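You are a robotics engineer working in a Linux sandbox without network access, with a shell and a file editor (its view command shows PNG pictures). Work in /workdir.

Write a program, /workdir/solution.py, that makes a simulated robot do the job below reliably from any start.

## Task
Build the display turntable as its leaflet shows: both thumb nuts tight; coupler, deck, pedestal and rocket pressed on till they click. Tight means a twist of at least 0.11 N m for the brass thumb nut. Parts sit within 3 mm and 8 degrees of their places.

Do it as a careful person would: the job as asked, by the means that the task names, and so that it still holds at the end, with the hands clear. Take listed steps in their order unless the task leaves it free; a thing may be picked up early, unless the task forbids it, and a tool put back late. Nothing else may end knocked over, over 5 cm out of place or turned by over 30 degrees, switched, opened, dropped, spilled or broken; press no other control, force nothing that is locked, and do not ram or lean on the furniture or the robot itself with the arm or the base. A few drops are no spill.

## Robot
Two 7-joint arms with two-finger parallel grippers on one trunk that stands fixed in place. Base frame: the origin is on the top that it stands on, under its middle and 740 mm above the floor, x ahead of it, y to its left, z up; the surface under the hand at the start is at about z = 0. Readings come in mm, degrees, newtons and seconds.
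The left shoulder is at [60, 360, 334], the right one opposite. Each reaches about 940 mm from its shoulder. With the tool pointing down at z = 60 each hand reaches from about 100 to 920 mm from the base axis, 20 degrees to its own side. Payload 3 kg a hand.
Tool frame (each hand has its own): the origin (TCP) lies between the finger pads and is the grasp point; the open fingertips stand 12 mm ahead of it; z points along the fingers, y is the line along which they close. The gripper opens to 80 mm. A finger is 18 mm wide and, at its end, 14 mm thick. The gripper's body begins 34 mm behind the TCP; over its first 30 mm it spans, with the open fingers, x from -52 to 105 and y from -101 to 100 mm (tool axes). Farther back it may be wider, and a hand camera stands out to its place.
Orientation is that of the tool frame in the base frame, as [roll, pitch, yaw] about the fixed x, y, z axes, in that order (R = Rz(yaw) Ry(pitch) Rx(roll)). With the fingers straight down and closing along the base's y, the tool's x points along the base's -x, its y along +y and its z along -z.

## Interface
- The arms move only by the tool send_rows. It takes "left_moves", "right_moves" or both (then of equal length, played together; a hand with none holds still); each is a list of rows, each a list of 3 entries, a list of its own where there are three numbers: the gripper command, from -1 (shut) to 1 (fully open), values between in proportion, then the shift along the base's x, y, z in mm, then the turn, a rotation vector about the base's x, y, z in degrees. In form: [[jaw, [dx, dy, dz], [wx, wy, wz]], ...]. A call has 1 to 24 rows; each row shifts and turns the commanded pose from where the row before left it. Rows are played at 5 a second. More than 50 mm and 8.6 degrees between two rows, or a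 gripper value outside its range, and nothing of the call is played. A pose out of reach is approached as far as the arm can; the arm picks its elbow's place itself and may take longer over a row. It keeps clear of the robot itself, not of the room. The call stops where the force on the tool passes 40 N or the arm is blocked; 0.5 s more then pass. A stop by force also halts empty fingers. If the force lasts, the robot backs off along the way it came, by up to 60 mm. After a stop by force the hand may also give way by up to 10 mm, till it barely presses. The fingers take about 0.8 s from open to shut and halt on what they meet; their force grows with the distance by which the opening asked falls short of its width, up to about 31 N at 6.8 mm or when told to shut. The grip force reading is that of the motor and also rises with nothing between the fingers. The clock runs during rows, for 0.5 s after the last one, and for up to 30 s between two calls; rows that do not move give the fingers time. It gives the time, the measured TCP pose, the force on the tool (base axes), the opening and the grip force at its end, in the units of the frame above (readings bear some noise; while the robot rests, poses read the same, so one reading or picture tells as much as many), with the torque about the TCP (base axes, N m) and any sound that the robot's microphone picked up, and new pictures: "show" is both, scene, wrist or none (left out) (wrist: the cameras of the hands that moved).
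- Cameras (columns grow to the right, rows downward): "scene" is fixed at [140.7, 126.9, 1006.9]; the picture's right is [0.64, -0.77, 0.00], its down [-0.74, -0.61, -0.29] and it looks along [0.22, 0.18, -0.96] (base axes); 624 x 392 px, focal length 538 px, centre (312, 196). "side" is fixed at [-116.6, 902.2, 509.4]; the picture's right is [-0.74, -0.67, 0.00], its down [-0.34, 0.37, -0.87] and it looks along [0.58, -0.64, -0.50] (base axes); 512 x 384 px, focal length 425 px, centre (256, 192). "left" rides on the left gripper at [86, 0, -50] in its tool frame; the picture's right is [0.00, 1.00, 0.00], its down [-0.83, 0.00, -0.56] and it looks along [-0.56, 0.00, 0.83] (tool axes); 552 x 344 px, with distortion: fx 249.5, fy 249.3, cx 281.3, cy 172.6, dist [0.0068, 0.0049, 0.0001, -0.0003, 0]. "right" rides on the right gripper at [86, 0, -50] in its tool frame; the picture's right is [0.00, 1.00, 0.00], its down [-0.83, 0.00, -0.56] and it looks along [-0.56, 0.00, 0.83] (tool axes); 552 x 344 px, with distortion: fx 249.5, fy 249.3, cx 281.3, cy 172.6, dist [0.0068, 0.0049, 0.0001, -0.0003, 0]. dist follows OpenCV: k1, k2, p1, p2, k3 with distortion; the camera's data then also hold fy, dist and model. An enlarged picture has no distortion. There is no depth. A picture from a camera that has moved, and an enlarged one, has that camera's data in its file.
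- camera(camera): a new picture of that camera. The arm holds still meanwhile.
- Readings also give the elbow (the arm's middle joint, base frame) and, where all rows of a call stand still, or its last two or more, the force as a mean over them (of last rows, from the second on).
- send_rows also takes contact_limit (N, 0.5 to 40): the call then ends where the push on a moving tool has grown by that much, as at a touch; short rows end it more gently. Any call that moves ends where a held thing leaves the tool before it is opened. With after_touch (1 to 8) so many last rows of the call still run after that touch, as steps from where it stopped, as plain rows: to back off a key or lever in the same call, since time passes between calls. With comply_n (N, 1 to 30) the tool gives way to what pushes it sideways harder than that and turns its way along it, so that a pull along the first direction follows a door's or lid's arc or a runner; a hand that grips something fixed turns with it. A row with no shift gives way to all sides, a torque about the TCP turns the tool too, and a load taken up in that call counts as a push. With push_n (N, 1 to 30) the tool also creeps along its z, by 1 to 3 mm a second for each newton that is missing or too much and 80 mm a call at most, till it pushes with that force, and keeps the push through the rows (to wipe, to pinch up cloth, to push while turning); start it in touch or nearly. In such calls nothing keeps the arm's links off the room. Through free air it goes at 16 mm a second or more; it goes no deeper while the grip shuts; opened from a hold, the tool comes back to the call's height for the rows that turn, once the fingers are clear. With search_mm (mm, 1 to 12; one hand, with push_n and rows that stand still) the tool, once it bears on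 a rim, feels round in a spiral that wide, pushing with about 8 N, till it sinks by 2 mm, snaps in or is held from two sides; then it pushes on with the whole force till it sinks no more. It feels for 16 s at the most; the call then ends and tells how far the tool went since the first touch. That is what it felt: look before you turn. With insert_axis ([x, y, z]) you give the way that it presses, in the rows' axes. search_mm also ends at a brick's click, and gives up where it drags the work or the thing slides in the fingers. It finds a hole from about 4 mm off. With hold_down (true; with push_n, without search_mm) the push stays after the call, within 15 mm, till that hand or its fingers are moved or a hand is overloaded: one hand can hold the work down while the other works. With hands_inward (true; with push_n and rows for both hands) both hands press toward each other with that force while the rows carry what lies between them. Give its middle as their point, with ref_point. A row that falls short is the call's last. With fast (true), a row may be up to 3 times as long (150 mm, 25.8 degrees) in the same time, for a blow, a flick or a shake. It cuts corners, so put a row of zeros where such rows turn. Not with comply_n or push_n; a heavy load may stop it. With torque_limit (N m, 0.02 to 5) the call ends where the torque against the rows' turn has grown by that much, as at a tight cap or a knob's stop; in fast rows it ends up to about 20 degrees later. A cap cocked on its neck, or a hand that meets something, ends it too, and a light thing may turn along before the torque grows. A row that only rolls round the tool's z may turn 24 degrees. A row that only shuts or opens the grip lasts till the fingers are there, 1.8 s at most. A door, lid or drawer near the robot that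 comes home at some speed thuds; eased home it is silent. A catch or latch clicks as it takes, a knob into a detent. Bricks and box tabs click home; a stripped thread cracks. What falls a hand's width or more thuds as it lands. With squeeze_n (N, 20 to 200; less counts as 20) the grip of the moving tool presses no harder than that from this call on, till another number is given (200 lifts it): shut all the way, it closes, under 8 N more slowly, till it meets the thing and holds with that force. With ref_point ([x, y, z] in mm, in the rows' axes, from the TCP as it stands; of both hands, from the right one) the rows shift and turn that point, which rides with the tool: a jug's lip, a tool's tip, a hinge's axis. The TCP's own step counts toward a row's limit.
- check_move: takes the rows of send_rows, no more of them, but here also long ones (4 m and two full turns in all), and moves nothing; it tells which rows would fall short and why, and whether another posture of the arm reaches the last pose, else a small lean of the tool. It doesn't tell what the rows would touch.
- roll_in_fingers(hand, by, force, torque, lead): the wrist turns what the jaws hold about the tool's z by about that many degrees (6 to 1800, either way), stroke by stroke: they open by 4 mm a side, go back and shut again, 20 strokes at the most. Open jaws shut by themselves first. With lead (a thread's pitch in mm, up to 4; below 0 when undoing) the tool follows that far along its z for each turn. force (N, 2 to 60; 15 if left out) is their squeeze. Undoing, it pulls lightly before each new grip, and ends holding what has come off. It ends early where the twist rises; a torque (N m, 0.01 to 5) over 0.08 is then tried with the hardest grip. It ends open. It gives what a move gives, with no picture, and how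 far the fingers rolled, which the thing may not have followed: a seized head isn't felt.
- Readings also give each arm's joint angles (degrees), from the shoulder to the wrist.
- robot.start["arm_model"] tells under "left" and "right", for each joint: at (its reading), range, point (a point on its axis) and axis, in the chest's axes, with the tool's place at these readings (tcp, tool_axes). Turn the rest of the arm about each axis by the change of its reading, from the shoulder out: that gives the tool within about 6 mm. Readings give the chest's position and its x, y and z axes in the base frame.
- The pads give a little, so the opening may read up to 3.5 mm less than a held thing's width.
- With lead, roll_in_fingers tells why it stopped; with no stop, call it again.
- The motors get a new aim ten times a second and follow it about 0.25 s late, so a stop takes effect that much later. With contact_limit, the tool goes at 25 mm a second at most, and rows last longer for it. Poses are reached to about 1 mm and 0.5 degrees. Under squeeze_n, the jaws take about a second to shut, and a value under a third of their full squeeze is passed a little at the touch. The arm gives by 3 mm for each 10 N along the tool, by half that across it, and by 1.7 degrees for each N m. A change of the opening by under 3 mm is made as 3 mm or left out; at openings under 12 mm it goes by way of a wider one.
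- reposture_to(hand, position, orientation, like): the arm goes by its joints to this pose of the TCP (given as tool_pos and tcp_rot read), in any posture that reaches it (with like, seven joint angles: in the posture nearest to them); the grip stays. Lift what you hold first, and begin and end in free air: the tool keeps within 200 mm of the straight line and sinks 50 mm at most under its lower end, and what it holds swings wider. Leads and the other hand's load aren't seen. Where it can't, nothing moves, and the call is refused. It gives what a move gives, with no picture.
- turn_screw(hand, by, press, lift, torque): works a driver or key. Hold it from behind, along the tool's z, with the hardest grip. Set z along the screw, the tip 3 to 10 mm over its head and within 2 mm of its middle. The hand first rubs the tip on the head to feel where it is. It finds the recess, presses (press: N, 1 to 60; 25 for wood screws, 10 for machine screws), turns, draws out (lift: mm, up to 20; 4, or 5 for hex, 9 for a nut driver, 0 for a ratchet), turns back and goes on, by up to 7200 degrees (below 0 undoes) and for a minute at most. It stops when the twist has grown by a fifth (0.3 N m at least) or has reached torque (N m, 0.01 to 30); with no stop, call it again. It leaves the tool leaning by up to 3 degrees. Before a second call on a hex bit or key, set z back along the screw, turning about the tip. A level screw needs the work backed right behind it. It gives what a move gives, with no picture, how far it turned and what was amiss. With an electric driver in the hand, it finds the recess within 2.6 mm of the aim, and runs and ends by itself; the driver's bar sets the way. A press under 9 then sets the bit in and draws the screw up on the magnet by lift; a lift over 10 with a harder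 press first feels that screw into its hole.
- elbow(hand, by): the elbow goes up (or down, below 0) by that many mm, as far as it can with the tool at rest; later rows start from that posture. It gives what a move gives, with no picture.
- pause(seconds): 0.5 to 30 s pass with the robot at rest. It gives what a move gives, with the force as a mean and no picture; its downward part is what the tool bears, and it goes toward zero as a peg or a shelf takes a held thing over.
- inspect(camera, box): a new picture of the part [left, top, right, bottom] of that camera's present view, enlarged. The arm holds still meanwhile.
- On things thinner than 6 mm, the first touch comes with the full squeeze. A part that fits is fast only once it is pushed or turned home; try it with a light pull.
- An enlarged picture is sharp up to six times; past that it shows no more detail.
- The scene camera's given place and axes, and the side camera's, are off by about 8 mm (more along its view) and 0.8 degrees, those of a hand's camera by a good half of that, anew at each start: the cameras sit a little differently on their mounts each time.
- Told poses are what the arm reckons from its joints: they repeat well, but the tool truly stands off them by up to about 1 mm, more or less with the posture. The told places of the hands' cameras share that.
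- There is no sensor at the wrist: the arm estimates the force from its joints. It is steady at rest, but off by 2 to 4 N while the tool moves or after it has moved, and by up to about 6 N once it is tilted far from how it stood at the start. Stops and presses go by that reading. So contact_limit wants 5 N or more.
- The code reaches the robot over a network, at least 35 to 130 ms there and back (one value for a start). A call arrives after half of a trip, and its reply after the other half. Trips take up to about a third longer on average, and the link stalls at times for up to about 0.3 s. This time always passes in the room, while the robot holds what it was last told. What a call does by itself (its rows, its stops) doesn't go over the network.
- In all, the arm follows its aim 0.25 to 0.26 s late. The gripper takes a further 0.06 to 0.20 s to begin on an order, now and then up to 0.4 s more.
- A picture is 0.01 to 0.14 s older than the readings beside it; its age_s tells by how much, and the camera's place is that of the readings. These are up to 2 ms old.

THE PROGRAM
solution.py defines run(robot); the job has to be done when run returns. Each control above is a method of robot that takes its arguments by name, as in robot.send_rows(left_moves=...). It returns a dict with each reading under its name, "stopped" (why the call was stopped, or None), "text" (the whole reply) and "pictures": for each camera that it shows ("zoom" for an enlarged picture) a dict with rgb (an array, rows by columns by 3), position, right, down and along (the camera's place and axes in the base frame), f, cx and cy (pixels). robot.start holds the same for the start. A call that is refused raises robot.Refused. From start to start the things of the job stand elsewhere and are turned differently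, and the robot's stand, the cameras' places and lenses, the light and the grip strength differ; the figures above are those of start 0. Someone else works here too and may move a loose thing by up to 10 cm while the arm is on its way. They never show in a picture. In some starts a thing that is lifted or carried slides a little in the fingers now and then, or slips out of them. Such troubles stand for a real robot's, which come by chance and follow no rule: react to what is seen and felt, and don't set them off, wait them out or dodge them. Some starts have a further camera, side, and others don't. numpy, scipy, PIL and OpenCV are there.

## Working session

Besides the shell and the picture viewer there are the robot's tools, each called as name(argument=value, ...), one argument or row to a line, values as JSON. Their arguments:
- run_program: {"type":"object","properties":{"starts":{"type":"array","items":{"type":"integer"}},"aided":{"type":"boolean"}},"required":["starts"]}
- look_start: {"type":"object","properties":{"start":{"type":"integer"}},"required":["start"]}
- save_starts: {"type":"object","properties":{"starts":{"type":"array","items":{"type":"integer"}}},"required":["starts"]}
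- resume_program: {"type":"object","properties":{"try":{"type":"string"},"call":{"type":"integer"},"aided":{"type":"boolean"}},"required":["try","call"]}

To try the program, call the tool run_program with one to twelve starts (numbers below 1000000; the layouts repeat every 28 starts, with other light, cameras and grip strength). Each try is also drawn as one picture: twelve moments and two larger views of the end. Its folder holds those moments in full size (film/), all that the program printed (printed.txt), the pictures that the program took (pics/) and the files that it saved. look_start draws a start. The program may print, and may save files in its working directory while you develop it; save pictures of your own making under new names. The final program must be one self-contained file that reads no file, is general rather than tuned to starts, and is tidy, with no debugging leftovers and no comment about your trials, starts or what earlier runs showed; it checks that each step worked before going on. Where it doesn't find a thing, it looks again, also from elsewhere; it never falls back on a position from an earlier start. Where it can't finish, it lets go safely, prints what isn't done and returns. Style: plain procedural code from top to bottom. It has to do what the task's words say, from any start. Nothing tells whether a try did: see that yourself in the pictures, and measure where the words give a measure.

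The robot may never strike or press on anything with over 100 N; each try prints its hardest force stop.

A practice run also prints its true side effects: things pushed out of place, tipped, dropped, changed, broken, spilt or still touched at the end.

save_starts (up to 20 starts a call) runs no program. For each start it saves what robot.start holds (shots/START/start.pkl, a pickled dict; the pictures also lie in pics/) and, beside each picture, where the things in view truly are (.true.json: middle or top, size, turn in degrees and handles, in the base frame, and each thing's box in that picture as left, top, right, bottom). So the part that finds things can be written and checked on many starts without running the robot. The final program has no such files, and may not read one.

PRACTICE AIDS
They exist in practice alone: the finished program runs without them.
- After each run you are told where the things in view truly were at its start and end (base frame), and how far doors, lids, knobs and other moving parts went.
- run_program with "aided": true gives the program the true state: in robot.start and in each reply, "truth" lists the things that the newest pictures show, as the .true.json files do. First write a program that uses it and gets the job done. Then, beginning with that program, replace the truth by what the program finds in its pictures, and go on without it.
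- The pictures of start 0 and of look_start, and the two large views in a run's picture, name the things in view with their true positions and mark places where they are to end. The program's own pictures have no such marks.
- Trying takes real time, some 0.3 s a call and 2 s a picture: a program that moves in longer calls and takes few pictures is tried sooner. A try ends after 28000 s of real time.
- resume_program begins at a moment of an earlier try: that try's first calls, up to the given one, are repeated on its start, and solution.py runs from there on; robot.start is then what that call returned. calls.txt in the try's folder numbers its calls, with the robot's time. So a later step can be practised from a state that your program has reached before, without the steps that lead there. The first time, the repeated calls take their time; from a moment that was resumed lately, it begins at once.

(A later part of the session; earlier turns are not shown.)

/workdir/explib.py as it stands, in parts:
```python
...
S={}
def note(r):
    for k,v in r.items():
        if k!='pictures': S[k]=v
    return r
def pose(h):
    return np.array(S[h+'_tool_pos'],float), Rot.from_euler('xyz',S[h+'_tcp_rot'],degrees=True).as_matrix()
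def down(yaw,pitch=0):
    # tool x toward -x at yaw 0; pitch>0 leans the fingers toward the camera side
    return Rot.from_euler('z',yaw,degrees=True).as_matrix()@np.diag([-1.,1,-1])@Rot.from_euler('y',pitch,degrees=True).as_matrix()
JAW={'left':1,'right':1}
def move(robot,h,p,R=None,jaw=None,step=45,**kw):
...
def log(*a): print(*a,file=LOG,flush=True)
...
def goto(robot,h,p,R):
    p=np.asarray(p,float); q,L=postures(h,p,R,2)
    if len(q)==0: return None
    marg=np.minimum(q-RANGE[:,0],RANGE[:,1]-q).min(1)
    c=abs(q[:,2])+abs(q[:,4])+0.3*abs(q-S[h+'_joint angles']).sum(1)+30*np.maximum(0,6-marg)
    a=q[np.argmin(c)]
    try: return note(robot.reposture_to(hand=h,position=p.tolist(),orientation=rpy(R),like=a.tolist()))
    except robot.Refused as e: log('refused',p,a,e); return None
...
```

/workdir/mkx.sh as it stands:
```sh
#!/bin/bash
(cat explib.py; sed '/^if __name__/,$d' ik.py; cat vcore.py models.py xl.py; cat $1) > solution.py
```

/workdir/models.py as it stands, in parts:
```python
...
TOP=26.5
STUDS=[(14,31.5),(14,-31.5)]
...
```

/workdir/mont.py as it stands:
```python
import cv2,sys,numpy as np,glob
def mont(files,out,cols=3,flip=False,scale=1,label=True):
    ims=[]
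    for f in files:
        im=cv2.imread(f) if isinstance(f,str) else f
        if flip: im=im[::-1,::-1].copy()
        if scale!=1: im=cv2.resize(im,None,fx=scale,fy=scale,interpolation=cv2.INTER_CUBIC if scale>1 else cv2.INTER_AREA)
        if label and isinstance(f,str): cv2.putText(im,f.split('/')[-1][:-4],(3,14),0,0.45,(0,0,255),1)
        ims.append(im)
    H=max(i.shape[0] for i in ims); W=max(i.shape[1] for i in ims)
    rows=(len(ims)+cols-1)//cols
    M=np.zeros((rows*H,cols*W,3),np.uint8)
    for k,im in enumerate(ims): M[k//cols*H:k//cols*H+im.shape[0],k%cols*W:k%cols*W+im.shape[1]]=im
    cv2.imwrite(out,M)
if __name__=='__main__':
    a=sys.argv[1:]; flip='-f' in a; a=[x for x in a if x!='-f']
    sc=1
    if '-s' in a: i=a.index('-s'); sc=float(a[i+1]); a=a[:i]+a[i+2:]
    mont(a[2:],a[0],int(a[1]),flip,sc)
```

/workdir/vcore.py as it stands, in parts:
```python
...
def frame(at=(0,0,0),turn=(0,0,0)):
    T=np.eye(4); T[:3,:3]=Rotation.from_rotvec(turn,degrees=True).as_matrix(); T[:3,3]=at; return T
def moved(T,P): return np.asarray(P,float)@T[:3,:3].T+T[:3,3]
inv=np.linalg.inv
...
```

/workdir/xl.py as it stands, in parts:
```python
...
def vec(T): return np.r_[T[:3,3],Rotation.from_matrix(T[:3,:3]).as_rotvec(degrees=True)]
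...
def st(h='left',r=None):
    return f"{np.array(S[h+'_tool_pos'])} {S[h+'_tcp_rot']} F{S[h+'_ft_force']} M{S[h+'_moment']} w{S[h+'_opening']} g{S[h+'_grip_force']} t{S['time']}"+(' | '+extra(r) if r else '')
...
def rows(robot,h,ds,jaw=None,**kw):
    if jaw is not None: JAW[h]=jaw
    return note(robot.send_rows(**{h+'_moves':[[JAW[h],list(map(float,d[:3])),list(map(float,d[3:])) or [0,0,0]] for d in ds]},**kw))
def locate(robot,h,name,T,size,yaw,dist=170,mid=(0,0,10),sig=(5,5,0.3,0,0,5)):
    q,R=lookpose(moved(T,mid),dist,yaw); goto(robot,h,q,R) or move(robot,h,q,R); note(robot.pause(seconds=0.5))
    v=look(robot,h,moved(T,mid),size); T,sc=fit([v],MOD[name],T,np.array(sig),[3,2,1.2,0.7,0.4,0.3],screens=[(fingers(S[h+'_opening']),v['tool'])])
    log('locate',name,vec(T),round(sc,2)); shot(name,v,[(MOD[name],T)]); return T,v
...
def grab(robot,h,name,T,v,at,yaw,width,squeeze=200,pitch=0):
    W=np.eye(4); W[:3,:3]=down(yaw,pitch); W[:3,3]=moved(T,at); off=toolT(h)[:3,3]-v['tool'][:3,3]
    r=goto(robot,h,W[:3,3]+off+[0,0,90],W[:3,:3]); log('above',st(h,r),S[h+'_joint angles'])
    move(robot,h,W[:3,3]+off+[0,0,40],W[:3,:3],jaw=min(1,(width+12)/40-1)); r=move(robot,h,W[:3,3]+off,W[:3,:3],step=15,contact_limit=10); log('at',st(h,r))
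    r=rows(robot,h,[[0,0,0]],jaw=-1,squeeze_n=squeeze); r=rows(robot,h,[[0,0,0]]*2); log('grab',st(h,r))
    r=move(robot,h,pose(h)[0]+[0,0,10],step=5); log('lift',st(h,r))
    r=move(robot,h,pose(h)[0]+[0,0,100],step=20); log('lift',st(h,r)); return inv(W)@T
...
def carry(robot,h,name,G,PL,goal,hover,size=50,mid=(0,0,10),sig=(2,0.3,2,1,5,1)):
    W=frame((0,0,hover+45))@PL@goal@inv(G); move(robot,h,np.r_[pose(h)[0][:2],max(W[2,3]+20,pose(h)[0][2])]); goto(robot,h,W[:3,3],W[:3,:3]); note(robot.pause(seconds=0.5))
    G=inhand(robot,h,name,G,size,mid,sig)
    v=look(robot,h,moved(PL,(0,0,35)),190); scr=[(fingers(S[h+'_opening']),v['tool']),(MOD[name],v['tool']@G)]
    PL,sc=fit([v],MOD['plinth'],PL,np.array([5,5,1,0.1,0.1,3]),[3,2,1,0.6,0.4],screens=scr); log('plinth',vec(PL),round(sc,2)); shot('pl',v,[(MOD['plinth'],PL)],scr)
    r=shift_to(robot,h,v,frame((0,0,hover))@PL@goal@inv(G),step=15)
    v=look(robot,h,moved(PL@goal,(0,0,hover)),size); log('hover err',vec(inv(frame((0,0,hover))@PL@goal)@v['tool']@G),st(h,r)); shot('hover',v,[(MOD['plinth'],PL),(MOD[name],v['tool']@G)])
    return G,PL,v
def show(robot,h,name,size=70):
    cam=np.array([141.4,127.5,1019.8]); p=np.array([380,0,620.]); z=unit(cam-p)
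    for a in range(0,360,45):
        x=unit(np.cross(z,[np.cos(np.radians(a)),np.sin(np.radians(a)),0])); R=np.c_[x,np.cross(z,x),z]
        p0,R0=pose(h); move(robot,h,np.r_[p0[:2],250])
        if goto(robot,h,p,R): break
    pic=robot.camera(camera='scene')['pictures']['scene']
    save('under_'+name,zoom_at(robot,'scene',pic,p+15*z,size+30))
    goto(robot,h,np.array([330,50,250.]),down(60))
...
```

resume_program(
  try="018_start26",
  call=164,
  aided=true,
)

```text
start 26: the program ran to its end; ended at 400 s after 49 calls; force stops 0; side effects: tt nut0 is still touched; picture: runs/020_start26/film.png
truly, at the start (base frame, mm): square turntable plinth middle [290.0, 120.0, 28.0], turned -90.0 degrees; teal gear motor middle [204.0, 287.0, 18.0], turned -74.0 degrees; nylon spacer middle [426.0, 386.0, 10.0], turned 93.0 degrees; nylon spacer middle [385.0, 270.0, 10.0], turned -149.0 degrees; roller post middle [378.0, 379.0, 21.0], turned -93.0 degrees; roller post middle [422.0, 168.0, 21.0], turned -78.0 degrees; roller post middle [445.0, 37.0, 21.0], turned -68.0 degrees; roller post middle [411.0, 74.0, 21.0], turned -83.0 degrees; brass thumb nut middle [364.0, 1.0, 7.0], turned -84.0 degrees; brass thumb nut middle [426.0, 332.0, 7.0], turned -22.0 degrees; cross coupler middle [229.0, 405.0, 13.0], turned -153.0 degrees; round card deck middle [211.0, -76.0, 10.0], turned 93.0 degrees; round pedestal middle [391.0, -66.0, 21.0], turned 81.0 degrees; model rocket middle [419.0, -149.0, 15.0], turned -7.0 degrees; turntable leaflet middle [584.0, 120.0, 133.0], turned -90.0 degrees; pin rack middle [340.0, 325.0, 7.0], turned -90.0 degrees
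truly, at the end (base frame, mm): square turntable plinth middle [294.0, 117.0, 28.0], turned -91.0 degrees; teal gear motor middle [293.0, 91.0, 46.0], turned -91.0 degrees; nylon spacer middle [325.0, 102.0, 37.0], turned 55.0 degrees; nylon spacer middle [262.0, 103.0, 37.0], turned 146.0 degrees; roller post middle [378.0, 379.0, 21.0], turned -93.0 degrees; roller post middle [422.0, 168.0, 21.0], turned -78.0 degrees; roller post middle [445.0, 37.0, 21.0], turned -68.0 degrees; roller post middle [411.0, 74.0, 21.0], turned -83.0 degrees; brass thumb nut middle [325.0, 102.0, 55.0], turned -86.0 degrees; brass thumb nut middle [426.0, 332.0, 7.0], turned -22.0 degrees; cross coupler middle [229.0, 405.0, 13.0], turned -153.0 degrees; round card deck middle [211.0, -76.0, 10.0], turned 93.0 degrees; round pedestal middle [391.0, -66.0, 21.0], turned 81.0 degrees; model rocket middle [419.0, -149.0, 15.0], turned -7.0 degrees; pin rack middle [340.0, 325.0, 7.0], turned -90.0 degrees; turntable leaflet middle [584.0, 120.0, 133.0], turned -90.0 degrees
```

```bash
cd /workdir; cat runs/020_start26/log.txt | cut -c1-520
```

```text
open - [0.06, 0.03, 0.06, 0.03] open + [0.03, -0.07, -0.09, -0.03]
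[325.  102.1  61.6] [-179.9, 0.3, 41.2] F[0.4, -2.6, 1.3] M[0.07, 0.2, -0.02] w16.8 g37.4 t368.4 | 
200 shut - [0.05, 0.1, 0.14, 0.12, 0.16, 0.02] [('plinth', [294.0, 117.0, 28.0], -91.0), ('nut', [325.0, 102.0, 55.0], -104.0)]
[324.7 101.9  61.4] [179.8, 0.2, 41.2] F[-0.8, 0.1, 0.2] M[0.06, 0.18, -0.11] w17.3 g17.5 t378.5 | 
20 shut - [-0.06, -0.06, -0.04, 0.03, 0.12, 0.13] [('plinth', [294.0, 117.0, 28.0], -91.0), ('nut', [325.0, 102.0, 55.0], -104.0)]
undo [-0.26, -0.12, 0.0, 0.07, 0.01, 0.04] [('plinth', [294.0, 117.0, 28.0], -91.0), ('nut', [325.0, 102.0, 55.0], -103.0)]
undo [-0.15, 0.07, -0.07] [('plinth', [294.0, 117.0, 28.0], -91.0), ('nut', [325.0, 102.0, 55.0], -85.0)]
0.05 [325.1 101.9  61.6] [-180.0, -0.1, 82.9] F[0.0, 0.2, 1.3] M[0.09, 0.03, -0.14] w16.6 g37.4 t397.6 | stopped in row 2 (right hand): the torque grew by the amount asked; the commanded pose is now the measured one STOP stopped in row 2 (right hand): the torque grew by the amount asked; the commanded pose is now the measured one [('plinth', [294.0, 117.0, 28.0], -91.0), ('nut', [325.0, 102.0, 55.0], -83.0)]
0.1 [325.1 101.9  61.6] [-180.0, -0.1, 81.7] F[-0.5, -0.1, 0.3] M[-0.01, 0.12, -0.13] w16.6 g37.3 t398.5 | stopped in row 2 (right hand): the torque grew by the amount asked; the commanded pose is now the measured one STOP stopped in row 2 (right hand): the torque grew by the amount asked; the commanded pose is now the measured one [('plinth', [294.0, 117.0, 28.0], -91.0), ('nut', [325.0, 102.0, 55.0], -84.0)]
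0.15 [325.1 102.   61.6] [180.0, -0.1, 78.4] F[-0.2, 1.4, -0.1] M[0.14, 0.08, -0.14] w16.6 g37.0 t399.6 | stopped in row 3 (right hand): the torque grew by the amount asked; the commanded pose is now the measured one STOP stopped in row 3 (right hand): the torque grew by the amount asked; the commanded pose is now the measured one [('plinth', [294.0, 117.0, 28.0], -91.0), ('nut', [325.0, 102.0, 55.0], -86.0)]
```

```bash
cd /workdir
cat > e7.py <<'E'
def tr(r): return [(t['name'].split()[-1],t['centre'],t['yaw']) for t in r.get('truth',[]) if t['name'].split()[-1] in('nut','plinth')]
def run(robot):
    note(robot.start); h='right'; JAW[h]=-0.3
    move(robot,h,pose(h)[0]+[0,0,150],step=25); goto(robot,h,[400,-350,350],down(0)); h='left'
    PL=frame((294.3,116,-0.1),(0,0,-91))
    P=frame((426.5,331.5,0))
    P,v=locate(robot,h,'nut',P,40,-30,180)
    G=grab(robot,h,'nut',P,v,(0,0,16),-30,18)
    goal=inv(PL)@frame(moved(PL,(*STUDS[1],47.5)),(0,0,30))
    G,PL,v=carry(robot,h,'nut',G,PL,goal,12,40,(0,0,6),sig=(0.5,0.3,2,0,0,0))
    r=rows(robot,h,[[0,0,-1.5]]*10,contact_limit=6); log('down',st(h,r),S[h+"_joint angles"],tr(robot.camera(camera=h)))
    shut,opn=-1,-0.3
    one=[[shut,[0,0,0],[0,0,-24]]]*5+[[opn,[0,0,0],[0,0,0]]]+[[opn,[0,0,0],[0,0,24]]]*4+[[opn,[0,0,-0.7/3],[0,0,24]]]+[[shut,[0,0,0],[0,0,0]]]
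    for k in range(8):
        r=note(robot.send_rows(left_moves=one*2)); log(k,st(h,r),tr(robot.camera(camera=h)))
    r=note(robot.roll_in_fingers(hand=h,by=900,force=60,torque=0.2,lead=0.7)); log('roll',st(h,r),tr(robot.camera(camera=h)))
    r=note(robot.roll_in_fingers(hand=h,by=60,force=60,torque=0.15,lead=0.7)); log('roll',st(h,r),tr(robot.camera(camera=h)))
    for k in range(2):
        rows(robot,h,[[0,0,0]],jaw=-1,squeeze_n=200)
        r=rows(robot,h,[[0,0,0,0,0,-5]]*6); log('more',st(h,r),tr(robot.camera(camera=h)))
        rows(robot,h,[[0,0,0]],jaw=-0.3); rows(robot,h,[[0,0,0,0,0,15]]*2)
E
./mkx.sh e7.py
```

```text
(no output)
```

resume_program(
  try="018_start26",
  call=164,
  aided=true,
)

```text
start 26: the program ran to its end; ended at 492 s after 51 calls; force stops 0; side effects: none; picture: runs/021_start26/film.png
truly, at the start (base frame, mm): square turntable plinth middle [290.0, 120.0, 28.0], turned -90.0 degrees; teal gear motor middle [204.0, 287.0, 18.0], turned -74.0 degrees; nylon spacer middle [426.0, 386.0, 10.0], turned 93.0 degrees; nylon spacer middle [385.0, 270.0, 10.0], turned -149.0 degrees; roller post middle [378.0, 379.0, 21.0], turned -93.0 degrees; roller post middle [422.0, 168.0, 21.0], turned -78.0 degrees; roller post middle [445.0, 37.0, 21.0], turned -68.0 degrees; roller post middle [411.0, 74.0, 21.0], turned -83.0 degrees; brass thumb nut middle [364.0, 1.0, 7.0], turned -84.0 degrees; brass thumb nut middle [426.0, 332.0, 7.0], turned -22.0 degrees; cross coupler middle [229.0, 405.0, 13.0], turned -153.0 degrees; round card deck middle [211.0, -76.0, 10.0], turned 93.0 degrees; round pedestal middle [391.0, -66.0, 21.0], turned 81.0 degrees; model rocket middle [419.0, -149.0, 15.0], turned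 -7.0 degrees; turntable leaflet middle [584.0, 120.0, 133.0], turned -90.0 degrees; pin rack middle [340.0, 325.0, 7.0], turned -90.0 degrees
truly, at the end (base frame, mm): square turntable plinth middle [294.0, 118.0, 28.0], turned -93.0 degrees; teal gear motor middle [293.0, 93.0, 46.0], turned -93.0 degrees; nylon spacer middle [325.0, 102.0, 37.0], turned 51.0 degrees; nylon spacer middle [262.0, 106.0, 37.0], turned 143.0 degrees; roller post middle [378.0, 379.0, 21.0], turned -93.0 degrees; roller post middle [422.0, 168.0, 21.0], turned -78.0 degrees; roller post middle [445.0, 37.0, 21.0], turned -68.0 degrees; roller post middle [411.0, 74.0, 21.0], turned -83.0 degrees; brass thumb nut middle [325.0, 102.0, 55.0], turned -78.0 degrees; brass thumb nut middle [262.0, 105.0, 55.0], turned -17.0 degrees; cross coupler middle [229.0, 405.0, 13.0], turned -153.0 degrees; round card deck middle [211.0, -76.0, 10.0], turned 93.0 degrees; round pedestal middle [391.0, -66.0, 21.0], turned 81.0 degrees; model rocket middle [419.0, -149.0, 15.0], turned -7.0 degrees; pin rack middle [340.0, 325.0, 7.0], turned -90.0 degrees; turntable leaflet middle [584.0, 120.0, 133.0], turned -90.0 degrees
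```

```bash
cd /workdir; cat runs/021_start26/log.txt | cut -c1-420; tail -1 runs/021_start26/calls.txt
```

```text
locate nut [426.77 331.7    0.07  -0.     0.     0.7 ] 0.64
above [425.8 331.9 105.7] [-179.9, -0.2, 149.9] F[-0.1, 0.5, 0.1] M[0.12, 0.07, 0.13] w80.0 g0.0 t369.4 |  [9.6, -0.6, -5.3, 162.0, -0.2, 18.8, -25.6]
at [426.6 332.   16.4] [-179.9, -0.2, 150.4] F[-0.1, 0.4, 0.0] M[0.03, -0.19, 0.08] w30.0 g0.1 t373.1 | 
grab [426.6 332.   16.5] [-179.9, -0.2, 150.4] F[0.0, 0.5, 0.1] M[0.02, -0.2, 0.08] w16.8 g36.8 t375.0 | 
lift [426.7 331.9  25.8] [-179.9, -0.2, 150.4] F[0.0, -0.1, -0.4] M[0.06, -0.21, 0.01] w16.8 g37.2 t375.9 | 
lift [426.4 331.3 126.6] [-179.9, -0.2, 150.4] F[0.8, 1.1, -1.0] M[0.04, 0.01, 0.09] w16.8 g36.2 t377.6 | 
inhand nut change [ 0.37 -0.15  0.66 -0.   -0.   -0.  ] 0.56
plinth [295.07 116.    -0.27   0.15  -0.12 -90.59] 0.88
hover err [-0.24 -0.11 -0.26  0.17 -0.01 -0.15] [262.8 102.5  75.8] [179.8, 0.0, 179.6] F[0.5, 0.6, 0.9] M[-0.11, -0.12, 0.0] w16.8 g36.8 t383.4 | 
down [262.8 102.5  68.8] [179.8, 0.0, 180.0] F[0.0, 1.1, 1.1] M[0.01, -0.09, -0.03] w16.8 g37.3 t385.2 | stopped in row 6 (left hand): the force on the tool changed by as much as was asked; the commanded pose now lies on the row's line, as far along as the tool got STOP stopped in row 6 (left hand): the force on the tool changed by as much as was asked; the commanded pose now lies on the row's line, as far along as t
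0 [263.2 102.5  68.7] [179.8, 0.1, 179.7] F[0.5, 0.8, 0.6] M[0.02, -0.2, 0.17] w16.8 g36.9 t392.6 |  [('plinth', [294.0, 116.0, 28.0], -91.0), ('nut', [325.0, 102.0, 55.0], -89.0), ('nut', [262.0, 103.0, 59.0], 132.0)]
1 [263.7 102.9  68.4] [179.7, 0.0, -179.9] F[0.0, 2.4, 0.1] M[0.06, -0.06, -0.09] w16.9 g37.1 t399.9 |  [('plinth', [294.0, 116.0, 28.0], -91.0), ('nut', [325.0, 102.0, 55.0], -90.0), ('nut', [262.0, 103.0, 58.0], -95.0)]
2 [263.2 102.8  67.5] [179.6, 0.0, 179.9] F[0.0, 0.5, 1.4] M[0.23, -0.06, -0.07] w17.0 g37.1 t407.1 |  [('plinth', [294.0, 116.0, 28.0], -91.0), ('nut', [326.0, 102.0, 55.0], -90.0), ('nut', [263.0, 103.0, 58.0], 34.0)]
3 [262.9 102.8  67.2] [179.8, 0.1, 179.7] F[-0.1, 1.3, 0.2] M[0.05, -0.03, 0.26] w16.9 g37.5 t414.3 |  [('plinth', [294.0, 116.0, 28.0], -91.0), ('nut', [326.0, 102.0, 55.0], -89.0), ('nut', [263.0, 103.0, 57.0], 156.0)]
4 [262.9 103.   67.3] [179.6, 0.1, 179.8] F[-0.7, 2.6, 0.6] M[0.11, -0.01, 0.18] w16.8 g36.9 t421.4 |  [('plinth', [294.0, 117.0, 28.0], -91.0), ('nut', [326.0, 102.0, 55.0], -85.0), ('nut', [263.0, 103.0, 57.0], -82.0)]
5 [262.9 102.9  66.9] [179.6, 0.0, 179.9] F[0.5, -0.3, 0.8] M[0.14, -0.01, -0.04] w16.8 g37.2 t428.6 |  [('plinth', [294.0, 117.0, 28.0], -91.0), ('nut', [325.0, 102.0, 55.0], -79.0), ('nut', [262.0, 103.0, 56.0], 47.0)]
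6 [262.8 103.4  66.1] [179.4, 0.1, -179.7] F[-1.4, 3.7, 1.9] M[-0.02, -0.17, 0.13] w16.8 g37.2 t435.6 |  [('plinth', [293.0, 117.0, 28.0], -90.0), ('nut', [325.0, 103.0, 55.0], -77.0), ('nut', [262.0, 103.0, 56.0], 172.0)]
7 [263.1 103.5  65.7] [179.6, 0.0, 180.0] F[0.9, 3.1, 0.1] M[0.15, -0.04, 0.08] w16.8 g37.3 t443.0 |  [('plinth', [293.0, 118.0, 28.0], -89.0), ('nut', [324.0, 105.0, 55.0], -74.0), ('nut', [261.0, 104.0, 55.0], -69.0)]
roll [261.9 103.7  65.6] [-179.9, -0.3, 59.7] F[0.1, 2.0, 0.4] M[-0.08, -0.04, 0.07] w27.8 g0.1 t469.5 | fingers rolled: 294.0; strokes: 4; stopped: the twist at the wrist rose to the torque asked for STOP the twist at the wrist rose to the torque asked for [('plinth', [294.0, 118.0, 28.0], -93.0), ('nut', [325.0, 102.0, 55.0], -78.0), ('nut', [262.0, 105.0, 55.0], -14.0)]
roll [262.  104.1  65.4] [-180.0, -0.4, 56.9] F[0.5, 1.0, 0.3] M[-0.09, 0.08, 0.11] w27.8 g0.1 t482.0 | fingers rolled: 1.0; strokes: 2; stopped: the twist at the wrist rose to the torque asked for STOP the twist at the wrist rose to the torque asked for [('plinth', [294.0, 118.0, 28.0], -93.0), ('nut', [325.0, 102.0, 55.0], -78.0), ('nut', [262.0, 105.0, 55.0], -16.0)]
more [261.6 104.8  65.4] [180.0, -0.5, 27.1] F[0.7, 1.4, 2.7] M[0.03, 0.08, 0.17] w16.8 g37.6 t484.8 |  [('plinth', [294.0, 118.0, 28.0], -93.0), ('nut', [325.0, 102.0, 55.0], -78.0), ('nut', [262.0, 105.0, 55.0], -16.0)]
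more [261.6 104.8  65.4] [180.0, -0.5, 27.0] F[-1.2, 4.5, 1.5] M[0.01, -0.06, 0.16] w16.8 g37.0 t489.5 |  [('plinth', [294.0, 118.0, 28.0], -93.0), ('nut', [325.0, 102.0, 55.0], -78.0), ('nut', [262.0, 105.0, 55.0], -17.0)]
215 491.9 s send_rows
```

```bash
cd /workdir; ls runs/021_start26/pics | grep png | tr '\n' ' '; ls runs/021_start26/film; python3 mont.py v/m.png 2 -f $(ls runs/021_start26/pics/*left.png | sed -n '2p;6p;9p;11p')
```

```text
200_zoom.png 205_zoom.png 217_zoom.png 218_zoom.png 220_zoom.png 222_left.png 224_left.png 227_left.png 229_left.png 231_left.png 234_left.png 236_left.png 238_left.png 240_left.png 243_left.png 245_left.png 248_left.png 253_left.png 00_358s.png
01_358s.png
02_378s.png
03_378s.png
04_400s.png
05_400s.png
06_421s.png
07_421s.png
08_470s.png
09_470s.png
10_492s.png
11_492s.png
```

View /workdir/v/m.png

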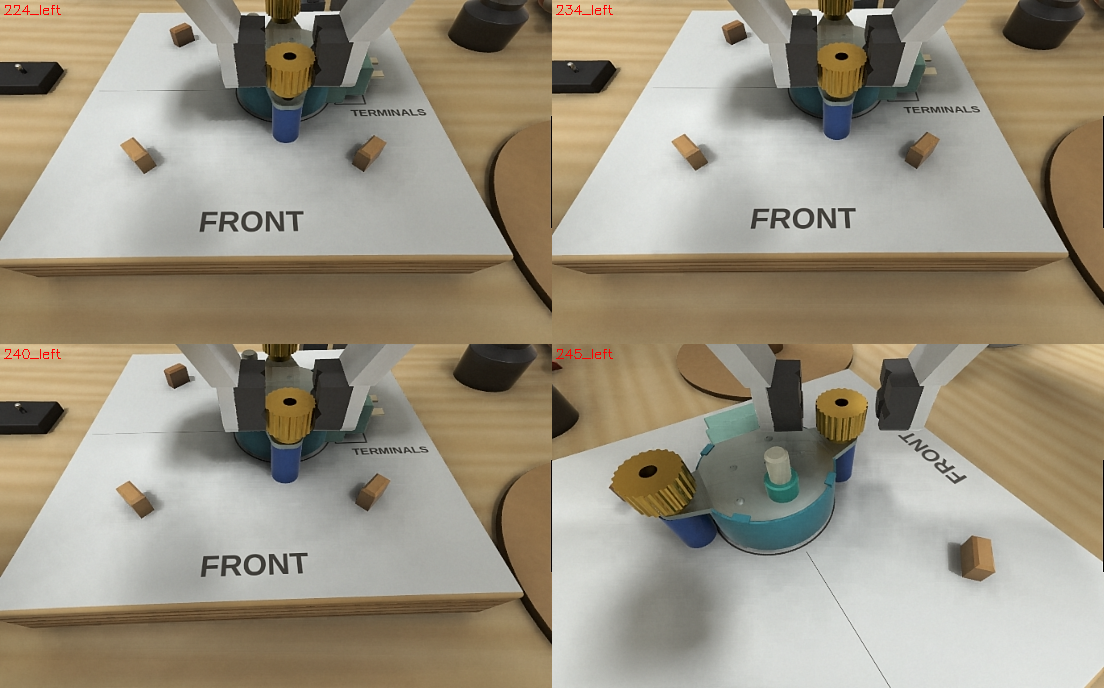

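```bash
cd /workdir
sed -i 's/size+30))/size+90))/' xl.py
cat > e8.py <<'E'
def tr(r,n): return [(t['name'].split()[-1],t['centre'],t['yaw'],t['tilt']) for t in r.get('truth',[]) if t['name'].split()[-1] in n]
def run(robot):
    note(robot.start); h='left'; JAW[h]=-0.3
    move(robot,h,pose(h)[0]+[0,0,150],step=25); goto(robot,h,[380,600,350],down(0)); h='right'
    PL=frame((294,118,-0.1),(0,0,-93))
    P=frame((422,168,0),(0,0,-78))
    P,v=locate(robot,h,'post',P,60,60,180,(0,0,20))
    G=grab(robot,h,'post',P,v,(0,0,19),12,20)
    show(robot,h,'post',50)
    goal=frame(turn=(0,0,45))@frame((68,0,TOP),(0,0,90))
    if (PL@goal@inv(G))[0,0]>0: goal=goal@frame(turn=(0,0,180))
    G,PL,v=carry(robot,h,'post',G,PL,goal,13,60,(0,0,18))
    r=rows(robot,h,[[0,0,-2]]*9,contact_limit=8); log('down',st(h,r),tr(robot.camera(camera=h),['post']))
    r=rows(robot,h,[[0,0,0]]*3,push_n=15); log('push',st(h,r),tr(robot.camera(camera=h),['post']))
    rows(robot,h,[[0,0,0]],jaw=-0.25); move(robot,h,pose(h)[0]+[0,0,100],step=15); log(tr(robot.camera(camera=h),['post']))
    for name,P,at,yaw,w,z,size in (('coupler',frame((229,405,0),(0,0,-153)),26.5,120,10,63,90),('deck',frame((211,-76,0)),17,60,30,80,170),('pedestal',frame((391,-66,0)),15,60,44,90,70)):
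        for k in range(2): P,v=locate(robot,h,name,P,size,yaw,200)
        G=grab(robot,h,name,P,v,(0,0,at),yaw,w)
        show(robot,h,name,size*0.5)
        goal=inv(PL)@frame(moved(PL,(0,0,z)),(0,0,60-yaw))@frame(turn=vec(P)[3:])
        G,PL,v=carry(robot,h,name,G,PL,goal,4 if name=='coupler' else 10,size,(0,0,12),sig=(0.7,0.5,2,1,1,3))
        r=rows(robot,h,[[0,0,-2]]*20,contact_limit=6); log('down',st(h,r),tr(robot.camera(camera=h),[name]))
        for f in (8,12,18,24,30):
            r=rows(robot,h,[[0,0,0]]*4,push_n=f); log('push',f,st(h,r),tr(robot.camera(camera=h),[name]))
            if 'click' in r['text']: log(r['text'])
        rows(robot,h,[[0,0,0]],jaw=(w+12)/40-1); move(robot,h,pose(h)[0]+[0,0,100],step=15); log(tr(robot.camera(camera=h),[name,'plinth']))
E
./mkx.sh e8.py
```

```text
(no output)
```

resume_program(
  try="021_start26",
  call=215,
  aided=true,
)

```text
start 26: the program ran to its end; ended at 681 s after 171 calls; force stops 0; side effects: none; picture: runs/022_start26/film.png
truly, at the start (base frame, mm): square turntable plinth middle [290.0, 120.0, 28.0], turned -90.0 degrees; teal gear motor middle [204.0, 287.0, 18.0], turned -74.0 degrees; nylon spacer middle [426.0, 386.0, 10.0], turned 93.0 degrees; nylon spacer middle [385.0, 270.0, 10.0], turned -149.0 degrees; roller post middle [378.0, 379.0, 21.0], turned -93.0 degrees; roller post middle [422.0, 168.0, 21.0], turned -78.0 degrees; roller post middle [445.0, 37.0, 21.0], turned -68.0 degrees; roller post middle [411.0, 74.0, 21.0], turned -83.0 degrees; brass thumb nut middle [364.0, 1.0, 7.0], turned -84.0 degrees; brass thumb nut middle [426.0, 332.0, 7.0], turned -22.0 degrees; cross coupler middle [229.0, 405.0, 13.0], turned -153.0 degrees; round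 card deck middle [211.0, -76.0, 10.0], turned 93.0 degrees; round pedestal middle [391.0, -66.0, 21.0], turned 81.0 degrees; model rocket middle [419.0, -149.0, 15.0], turned -7.0 degrees; turntable leaflet middle [584.0, 120.0, 133.0], turned -90.0 degrees; pin rack middle [340.0, 325.0, 7.0], turned -90.0 degrees
truly, at the end (base frame, mm): square turntable plinth middle [295.0, 118.0, 28.0], turned -93.0 degrees; teal gear motor middle [293.0, 93.0, 46.0], turned -93.0 degrees; nylon spacer middle [325.0, 103.0, 37.0], turned 51.0 degrees; nylon spacer middle [262.0, 106.0, 37.0], turned 143.0 degrees; roller post middle [378.0, 379.0, 21.0], turned -93.0 degrees; roller post middle [340.0, 68.0, 48.0], turned -138.0 degrees; roller post middle [445.0, 37.0, 21.0], turned -68.0 degrees; roller post middle [411.0, 74.0, 21.0], turned -83.0 degrees; brass thumb nut middle [325.0, 102.0, 55.0], turned -79.0 degrees; brass thumb nut middle [262.0, 105.0, 55.0], turned -16.0 degrees; cross coupler middle [229.0, 405.0, 13.0], turned -153.0 degrees; round card deck middle [295.0, 123.0, 68.0], turned 93.0 degrees; round pedestal middle [294.0, 124.0, 94.0], turned 80.0 degrees; model rocket middle [419.0, -149.0, 15.0], turned -7.0 degrees; pin rack middle [340.0, 325.0, 7.0], turned -90.0 degrees; turntable leaflet middle [584.0, 120.0, 133.0], turned -90.0 degrees
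```

```bash
cd /workdir; cat runs/022_start26/log.txt | grep -v -E '^(left_|right_|chest|time|above|lift|right j)' | sed 's/the commanded pose now lies on the row.s line, as far along as the tool got//g; s/STOP stopped.*asked;//' | cut -c1-420; tail -1 runs/022_start26/calls.txt
```

```text
locate post [422.13 167.71  -0.61   0.    -0.   -78.38] 0.71
at [422.  166.8  18.7] [-179.8, 0.4, -168.1] F[0.2, -0.2, 1.0] M[0.18, 0.2, -0.23] w32.1 g0.0 t505.4 | 
grab [422.  166.9  18.7] [-179.8, 0.4, -167.6] F[0.1, -0.4, 0.8] M[0.18, 0.18, -0.22] w19.6 g36.5 t507.7 | 
refused [380.   0. 620.] [  13.32    4.11   17.27  127.28  130.47  139.29 -152.  ] it found no way there; nothing moved
refused [380.   0. 620.] [  32.61    3.89   -2.31  127.47  132.06  140.21 -108.  ] it found no way there; nothing moved
refused [380.   0. 620.] [ 33.01   3.89  -2.72 127.47 132.09 140.22 -70.  ] it found no way there; nothing moved
refused [380.   0. 620.] [ 32.93   3.89  -2.64 127.47 132.09 140.22 -24.  ] it found no way there; nothing moved
inhand post change [-0.05  0.04  0.8  -0.12  0.09 -0.59] 0.82
plinth [294.93 118.17  -0.17   0.01  -0.18 -93.03] 0.82
hover err [ 0.02  0.28 -0.19  0.31  0.14 -0.02] [340.1  67.5  59. ] [180.0, 0.5, 131.7] F[-1.0, -0.2, 0.1] M[0.12, -0.09, -0.08] w19.6 g36.9 t530.9 | 
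down [340.3  68.   45.6] [180.0, 0.4, 131.7] F[-0.7, 0.6, 2.8] M[0.03, 0.05, -0.1] w19.6 g37.2 t533.4 | stopped in row 9 (right hand): the force on the tool changed by as much as was asked;    [('post', [378.0, 379.0, 21.0], -93.0, 0), ('post', [340.0, 68.0, 48.0], -138.0, 0), ('post', [445.0, 37.0, 21.0], -68.0, 0), ('post', [411.0, 74.0, 21.0], -83.0, 0)]
push [340.4  68.   45.6] [-180.0, 0.3, 131.8] F[-4.7, -6.0, 17.2] M[0.06, 0.09, -0.04] w19.6 g37.0 t534.7 |  [('post', [378.0, 379.0, 21.0], -93.0, 0), ('post', [340.0, 68.0, 48.0], -138.0, 0), ('post', [445.0, 37.0, 21.0], -68.0, 0), ('post', [411.0, 74.0, 21.0], -83.0, 0)]
[('post', [378.0, 379.0, 21.0], -93.0, 0), ('post', [340.0, 68.0, 48.0], -138.0, 0), ('post', [445.0, 37.0, 21.0], -68.0, 0), ('post', [411.0, 74.0, 21.0], -83.0, 0)]
refused [241.93 382.6  125.79] [ 76.6   53.61  -0.57  66.66   0.53  59.74 -44.  ] it found no way there; nothing moved
locate coupler [ 230.05  403.99   -0.33    0.     -0.   -153.45] 0.83
refused [242.98 381.6  125.47] [ 76.36  53.45  -0.34  67.     0.31  59.56 -44.  ] it found no way there; nothing moved
locate coupler [ 230.09  404.41   -0.6     0.     -0.   -153.47] 0.81
refused [229.96 404.11 115.91] [ 76.64  59.82   1.45  56.87  -1.4   63.33 -42.  ] it found no way there; nothing moved
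at [260.3 324.1 128.1] [-179.7, 0.1, -91.1] F[-0.4, -0.2, 1.0] M[0.1, 0.11, -0.04] w21.6 g0.1 t549.6 | right hand out of reach, approached as far as the arm can: row 1 (row 1: the arm would meet the other arm; short by 15.0 mm and 3.0 degrees)
grab [260.3 324.2 128.1] [-179.7, 0.1, -91.1] F[-0.4, -0.2, 1.0] M[0.08, 0.11, -0.03] w0.0 g28.6 t551.6 | 
inhand coupler change [0.11 0.21 0.14 0.06 0.1  0.96] 0.1
plinth [294.9  118.17  -0.37   0.07  -0.15 -93.01] 0.81
hover err [-0.52 -0.52  0.32 -0.02 -0.1  -0.1 ] [295.6 118.1  93.4] [179.7, 0.2, -119.1] F[-0.4, -0.1, 1.8] M[0.09, 0.01, 0.1] w0.0 g29.1 t569.3 | 
down [295.3 118.2  76.7] [179.7, 0.2, -119.1] F[-0.8, 0.5, 1.9] M[-0.08, 0.1, 0.03] w0.0 g28.5 t572.1 | stopped in row 11 (right hand): the force on the tool changed by as much as was asked;    [('coupler', [229.0, 405.0, 13.0], -153.0, 0)]
push 8 [295.4 118.4  76.6] [179.7, 0.2, -119.1] F[-1.7, -1.2, 7.7] M[-0.11, 0.12, 0.05] w0.0 g28.2 t573.6 |  [('coupler', [229.0, 405.0, 13.0], -153.0, 0)]
push 12 [295.3 118.5  76.5] [179.7, 0.4, -119.1] F[-0.8, 0.1, 11.6] M[-0.1, 0.14, 0.05] w0.0 g28.6 t575.0 |  [('coupler', [229.0, 405.0, 13.0], -153.0, 0)]
push 18 [295.6 119.1  76.2] [179.7, 0.5, -119.1] F[-2.1, -2.5, 18.5] M[-0.14, 0.16, 0.05] w0.0 g28.8 t576.4 |  [('coupler', [229.0, 405.0, 13.0], -153.0, 0)]
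push 24 [295.6 119.3  76. ] [179.7, 0.4, -119.1] F[-3.3, -5.4, 24.0] M[-0.18, 0.19, 0.05] w0.0 g28.7 t577.9 |  [('coupler', [229.0, 405.0, 13.0], -153.0, 0)]
push 30 [295.7 119.4  75.9] [179.7, 0.4, -119.1] F[-4.3, -7.3, 28.7] M[-0.21, 0.22, 0.06] w0.0 g28.5 t579.3 |  [('coupler', [229.0, 405.0, 13.0], -153.0, 0)]
[('plinth', [295.0, 118.0, 28.0], -93.0, 0), ('coupler', [229.0, 405.0, 13.0], -153.0, 0)]
locate deck [211.21 -75.22  -0.67  -0.    -0.     0.27] 0.75
locate deck [211.51 -75.29  -0.72  -0.    -0.     1.22] 0.79
at [210.6 -75.7  16.8] [179.9, 0.0, -120.0] F[0.1, -0.9, 1.2] M[0.06, 0.05, -0.07] w42.0 g0.0 t595.8 | 
grab [210.6 -75.8  16.8] [179.9, 0.0, -119.9] F[0.1, -0.7, 1.1] M[0.05, 0.06, -0.09] w28.9 g36.7 t597.9 | 
refused [380.   0. 620.] [  13.32    4.11   17.27  127.28  130.47  139.29 -152.  ] it found no way there; nothing moved
refused [380.   0. 620.] [  32.61    3.89   -2.31  127.47  132.06  140.21 -108.  ] it found no way there; nothing moved
refused [330.  50. 250.] [ 46.14  -3.5   10.46 135.74   0.86  47.71  -4.  ] it found no way there; nothing moved
refused [294.7  118.25 151.63] [ 63.36  13.42   0.5  130.87  -0.2   35.72   4.  ] it found no way there; nothing moved
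inhand deck change [-0.27 -0.01  0.51  0.   -0.09 -0.46] 0.8
plinth [294.66 118.83  -0.37   0.08  -0.16 -92.99] 0.0
hover err [-0.32  0.11  1.45  0.03 -0.13 -0.01] [294.1 118.7 108.3] [-180.0, 0.0, -120.5] F[-0.5, -0.1, 0.1] M[0.06, 0.11, 0.11] w28.9 g37.0 t618.7 | 
down [293.8 119.2  84.1] [-179.9, 0.0, -120.5] F[-1.3, -1.2, 1.1] M[0.11, -0.01, -0.04] w28.9 g36.6 t622.3 | stopped in row 15 (right hand): the force on the tool changed by as much as was asked;    [('deck', [294.0, 119.0, 78.0], 93.0, 0)]
push 8 [294.  119.3  83.1] [-179.3, -0.1, -120.5] F[-1.0, -1.2, 7.2] M[-0.21, -0.05, -0.11] w28.9 g37.1 t623.8 |  [('deck', [294.0, 120.0, 77.0], 93.0, 1)]
push 12 [293.8 119.7  82.6] [-178.9, -0.1, -120.5] F[-0.4, -0.6, 11.7] M[-0.45, -0.31, -0.06] w28.9 g36.8 t625.2 |  [('deck', [294.0, 120.0, 76.0], 93.0, 1)]
push 18 [294.2 120.   81.8] [-178.2, -0.3, -120.8] F[-2.9, -1.8, 17.3] M[-0.81, -0.54, -0.21] w28.9 g37.5 t626.6 |  [('deck', [294.0, 120.0, 75.0], 92.0, 2)]
push 24 [294.2 120.3  80.4] [-177.6, -0.4, -121.0] F[-4.3, -3.4, 23.6] M[-1.0, -0.84, -0.27] w28.9 g36.7 t628.1 |  [('deck', [295.0, 120.0, 74.0], 92.0, 3)]
push 30 [294.4 120.6  78. ] [-177.5, -0.4, -121.0] F[-1.7, -4.2, 27.8] M[-1.04, -0.71, -0.22] w29.0 g37.2 t629.5 |  [('deck', [295.0, 121.0, 70.0], 92.0, 9)]
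[('plinth', [295.0, 118.0, 28.0], -93.0, 0), ('deck', [296.0, 122.0, 68.0], 93.0, 23)]
locate pedestal [390.67 -66.1   -0.47  -0.    -0.    -0.67] 0.82
locate pedestal [390.75 -65.98  -0.64  -0.    -0.    -0.2 ] 0.83
at [391.1 -66.3  14.5] [180.0, 0.0, -119.9] F[-0.1, -0.2, 1.0] M[0.13, 0.13, -0.07] w56.0 g0.1 t641.4 | 
grab [391.1 -66.3  14.6] [-179.9, 0.0, -120.3] F[-0.6, -0.1, 1.5] M[0.09, 0.09, -0.06] w43.6 g36.8 t644.0 | 
refused [380.   0. 620.] [  13.32    4.11   17.27  127.28  130.47  139.29 -152.  ] it found no way there; nothing moved
refused [380.   0. 620.] [  32.61    3.89   -2.31  127.47  132.06  140.21 -108.  ] it found no way there; nothing moved
refused [330.  50. 250.] [ 46.14  -3.5   10.46 135.74   0.86  47.71  -4.  ] it found no way there; nothing moved
refused [294.44 118.92 159.63] [ 63.59  12.52   0.32 130.66  -0.12  36.82   4.  ] it found no way there; nothing moved
inhand pedestal change [ 0.04  0.05  0.55 -0.14  0.21 -1.35] 0.7
plinth [294.72 118.6   -0.36   0.08  -0.15 -92.78] 0.0
hover err [-0.36  0.23  0.86 -0.2  -0.35 -0.18] [294.3 118.8 115.9] [-179.6, 0.2, -121.3] F[-0.6, -0.8, 0.7] M[0.21, 0.15, -0.12] w43.6 g37.2 t666.3 | 
down [293.6 118.9  92.6] [-179.7, 0.3, -121.3] F[0.1, 0.7, 0.3] M[-0.15, 0.01, 0.26] w43.6 g37.5 t669.8 | stopped in row 15 (right hand): the force on the tool changed by as much as was asked;    [('pedestal', [294.0, 119.0, 98.0], 80.0, 1)]
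push 8 [294.3 120.1  91.2] [180.0, 0.3, -121.4] F[0.7, 0.6, 6.7] M[0.02, -0.07, 0.27] w43.6 g36.9 t671.2 |  [('pedestal', [294.0, 120.0, 97.0], 80.0, 1)]
push 12 [294.4 120.7  90.6] [179.9, 0.5, -121.3] F[-0.2, 1.9, 10.3] M[0.07, -0.02, 0.28] w43.6 g37.2 t672.7 |  [('pedestal', [294.0, 121.0, 97.0], 80.0, 1)]
push 18 [294.3 121.6  89.9] [179.8, 0.6, -121.4] F[-1.2, 1.0, 16.0] M[0.08, 0.03, 0.24] w43.6 g37.0 t674.1 |  [('pedestal', [294.0, 122.0, 96.0], 80.0, 1)]
push 24 [294.2 123.4  88.8] [179.4, 0.9, -121.3] F[-1.5, 4.2, 20.5] M[0.07, 0.14, 0.25] w43.6 g36.8 t675.8 |  [('pedestal', [294.0, 123.0, 95.0], 80.0, 2)]
push 30 [294.2 123.6  87.9] [-179.8, 1.0, -121.1] F[-4.1, 2.1, 29.5] M[-0.14, -0.29, 0.24] w43.6 g36.8 t677.2 |  [('pedestal', [294.0, 124.0, 94.0], 80.0, 2)]
[('plinth', [295.0, 118.0, 28.0], -93.0, 0), ('pedestal', [294.0, 124.0, 94.0], 80.0, 1)]
371 680.7 s camera
```

```bash
cd /workdir; ls runs/022_start26/*.png | xargs -n1 basename | tr '\n' ' '; python3 mont.py v/m.png 2 runs/022_start26/under_post.png runs/022_start26/under_deck.png runs/022_start26/under_pedestal.png runs/022_start26/film/03*.png; grep -n "" runs/022_start26/calls.txt | sed -n '215,250p' | cut -d: -f2 | tr '\n' ';'
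```

```text
01_post.png 02_in_post.png 03_pl.png 04_hover.png 05_coupler.png 06_coupler.png 07_in_coupler.png 08_pl.png 09_hover.png 10_deck.png 11_deck.png 12_in_deck.png 13_pl.png 14_hover.png 15_pedestal.png 16_pedestal.png 17_in_pedestal.png 18_pl.png 19_hover.png film.png under_coupler.png under_deck.png under_pedestal.png under_post.png 215 491.9 s send_rows;216 493.7 s send_rows;217 496.3 s reposture_to;218 499.0 s reposture_to;219 500.2 s pause;220 500.3 s inspect;221 502.2 s reposture_to;222 503.2 s send_rows;223 505.4 s send_rows;224 506.7 s send_rows;225 507.7 s send_rows;226 508.7 s send_rows;227 510.4 s send_rows;228 511.6 s send_rows;229 512.4 s send_rows;230 513.2 s send_rows;231 514.0 s send_rows;232 514.9 s send_rows;233 519.9 s reposture_to;234 519.9 s camera;235 520.0 s inspect;236 524.4 s reposture_to;237 525.2 s send_rows;238 528.5 s reposture_to;239 529.5 s pause;240 529.6 s inspect;241 529.7 s inspect;242 530.9 s send_rows;243 531.0 s inspect;244 533.4 s send_rows;245 533.5 s camera;246 534.7 s send_rows;247 534.7 s camera;248 536.2 s send_rows;249 538.1 s send_rows;250 538.2 s camera;
```

View /workdir/v/m.png

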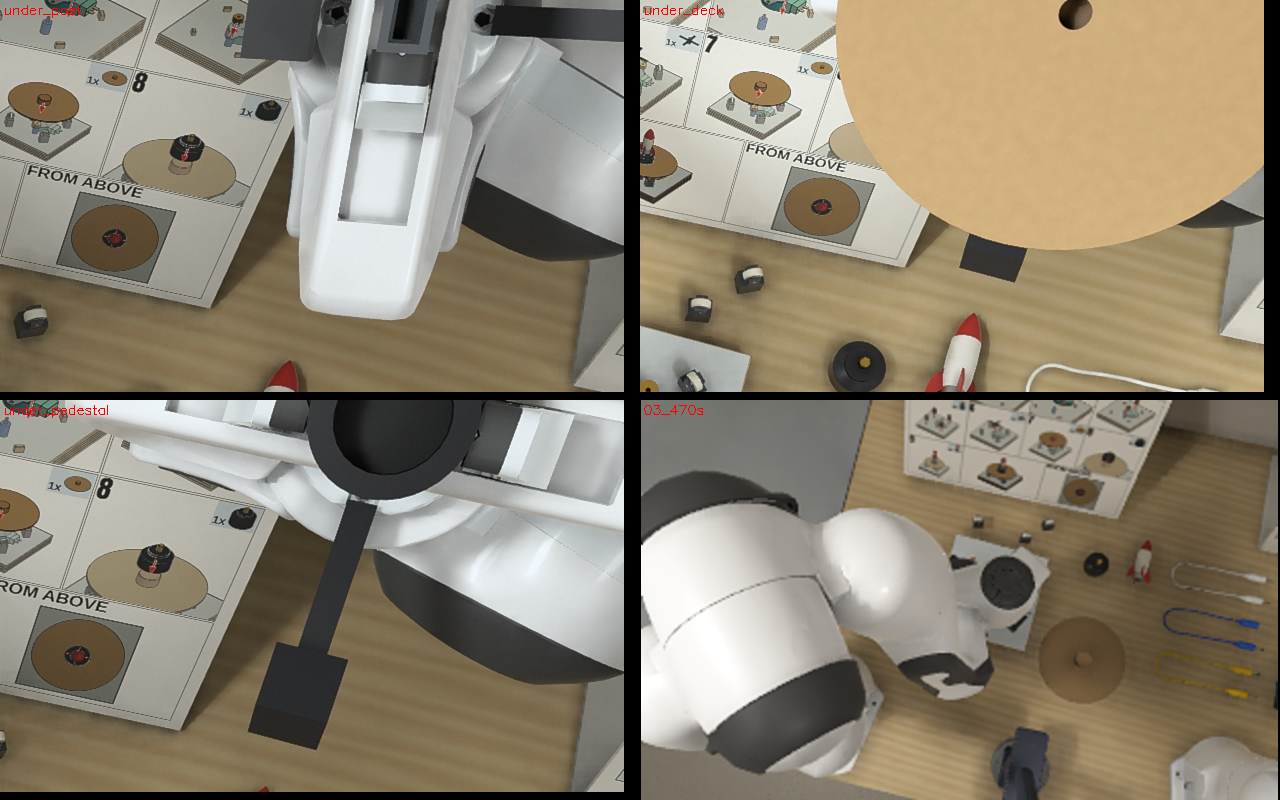

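```bash
cd /workdir
cat > e9.py <<'E'
def tr(r,n): return [(t['name'].split()[-1],t['centre'],t['yaw'],t['tilt']) for t in r.get('truth',[]) if t['name'].split()[-1] in n]
def run(robot):
    note(robot.start); h='right'
    assert goto(robot,'left',[120,820,420],down(80)); log(S['left_joint angles'])
    PL=frame((294.9,118.2,-0.1),(0,0,-93))
    for name,P,at,yaw,w,z,size in (('coupler',frame((229,405,0),(0,0,-153)),26.5,100,10,63,90),('deck',frame((211,-76,0)),17,60,30,80,170),('pedestal',frame((391,-66,0)),15,60,44,90,70)):
        P,v=locate(robot,h,name,P,size,yaw,200)
        G=grab(robot,h,name,P,v,(0,0,at),yaw,w)
        assert S[h+'_opening']>5
        goal=inv(PL)@frame(moved(PL,(0,0,z)),(0,0,60-yaw))@frame(turn=vec(P)[3:])
        G,PL2,v=carry(robot,h,name,G,PL,goal,4 if name=='coupler' else 14,size,(0,0,12),sig=(0.7,0.5,2,1,1,3))
        r=rows(robot,h,[[0,0,-2]]*20,contact_limit=6); log('down',st(h,r),tr(robot.camera(camera=h),[name]))
        for f in (8,12,18,24,30):
            r=rows(robot,h,[[0,0,0]]*4,push_n=f); log('push',f,st(h,r),tr(robot.camera(camera=h),[name]))
        rows(robot,h,[[0,0,0]],jaw=(w+12)/40-1); move(robot,h,pose(h)[0]+[0,0,100],step=15); log(tr(robot.camera(camera=h),[name,'plinth']))
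E
./mkx.sh e9.py
```

```text
(no output)
```

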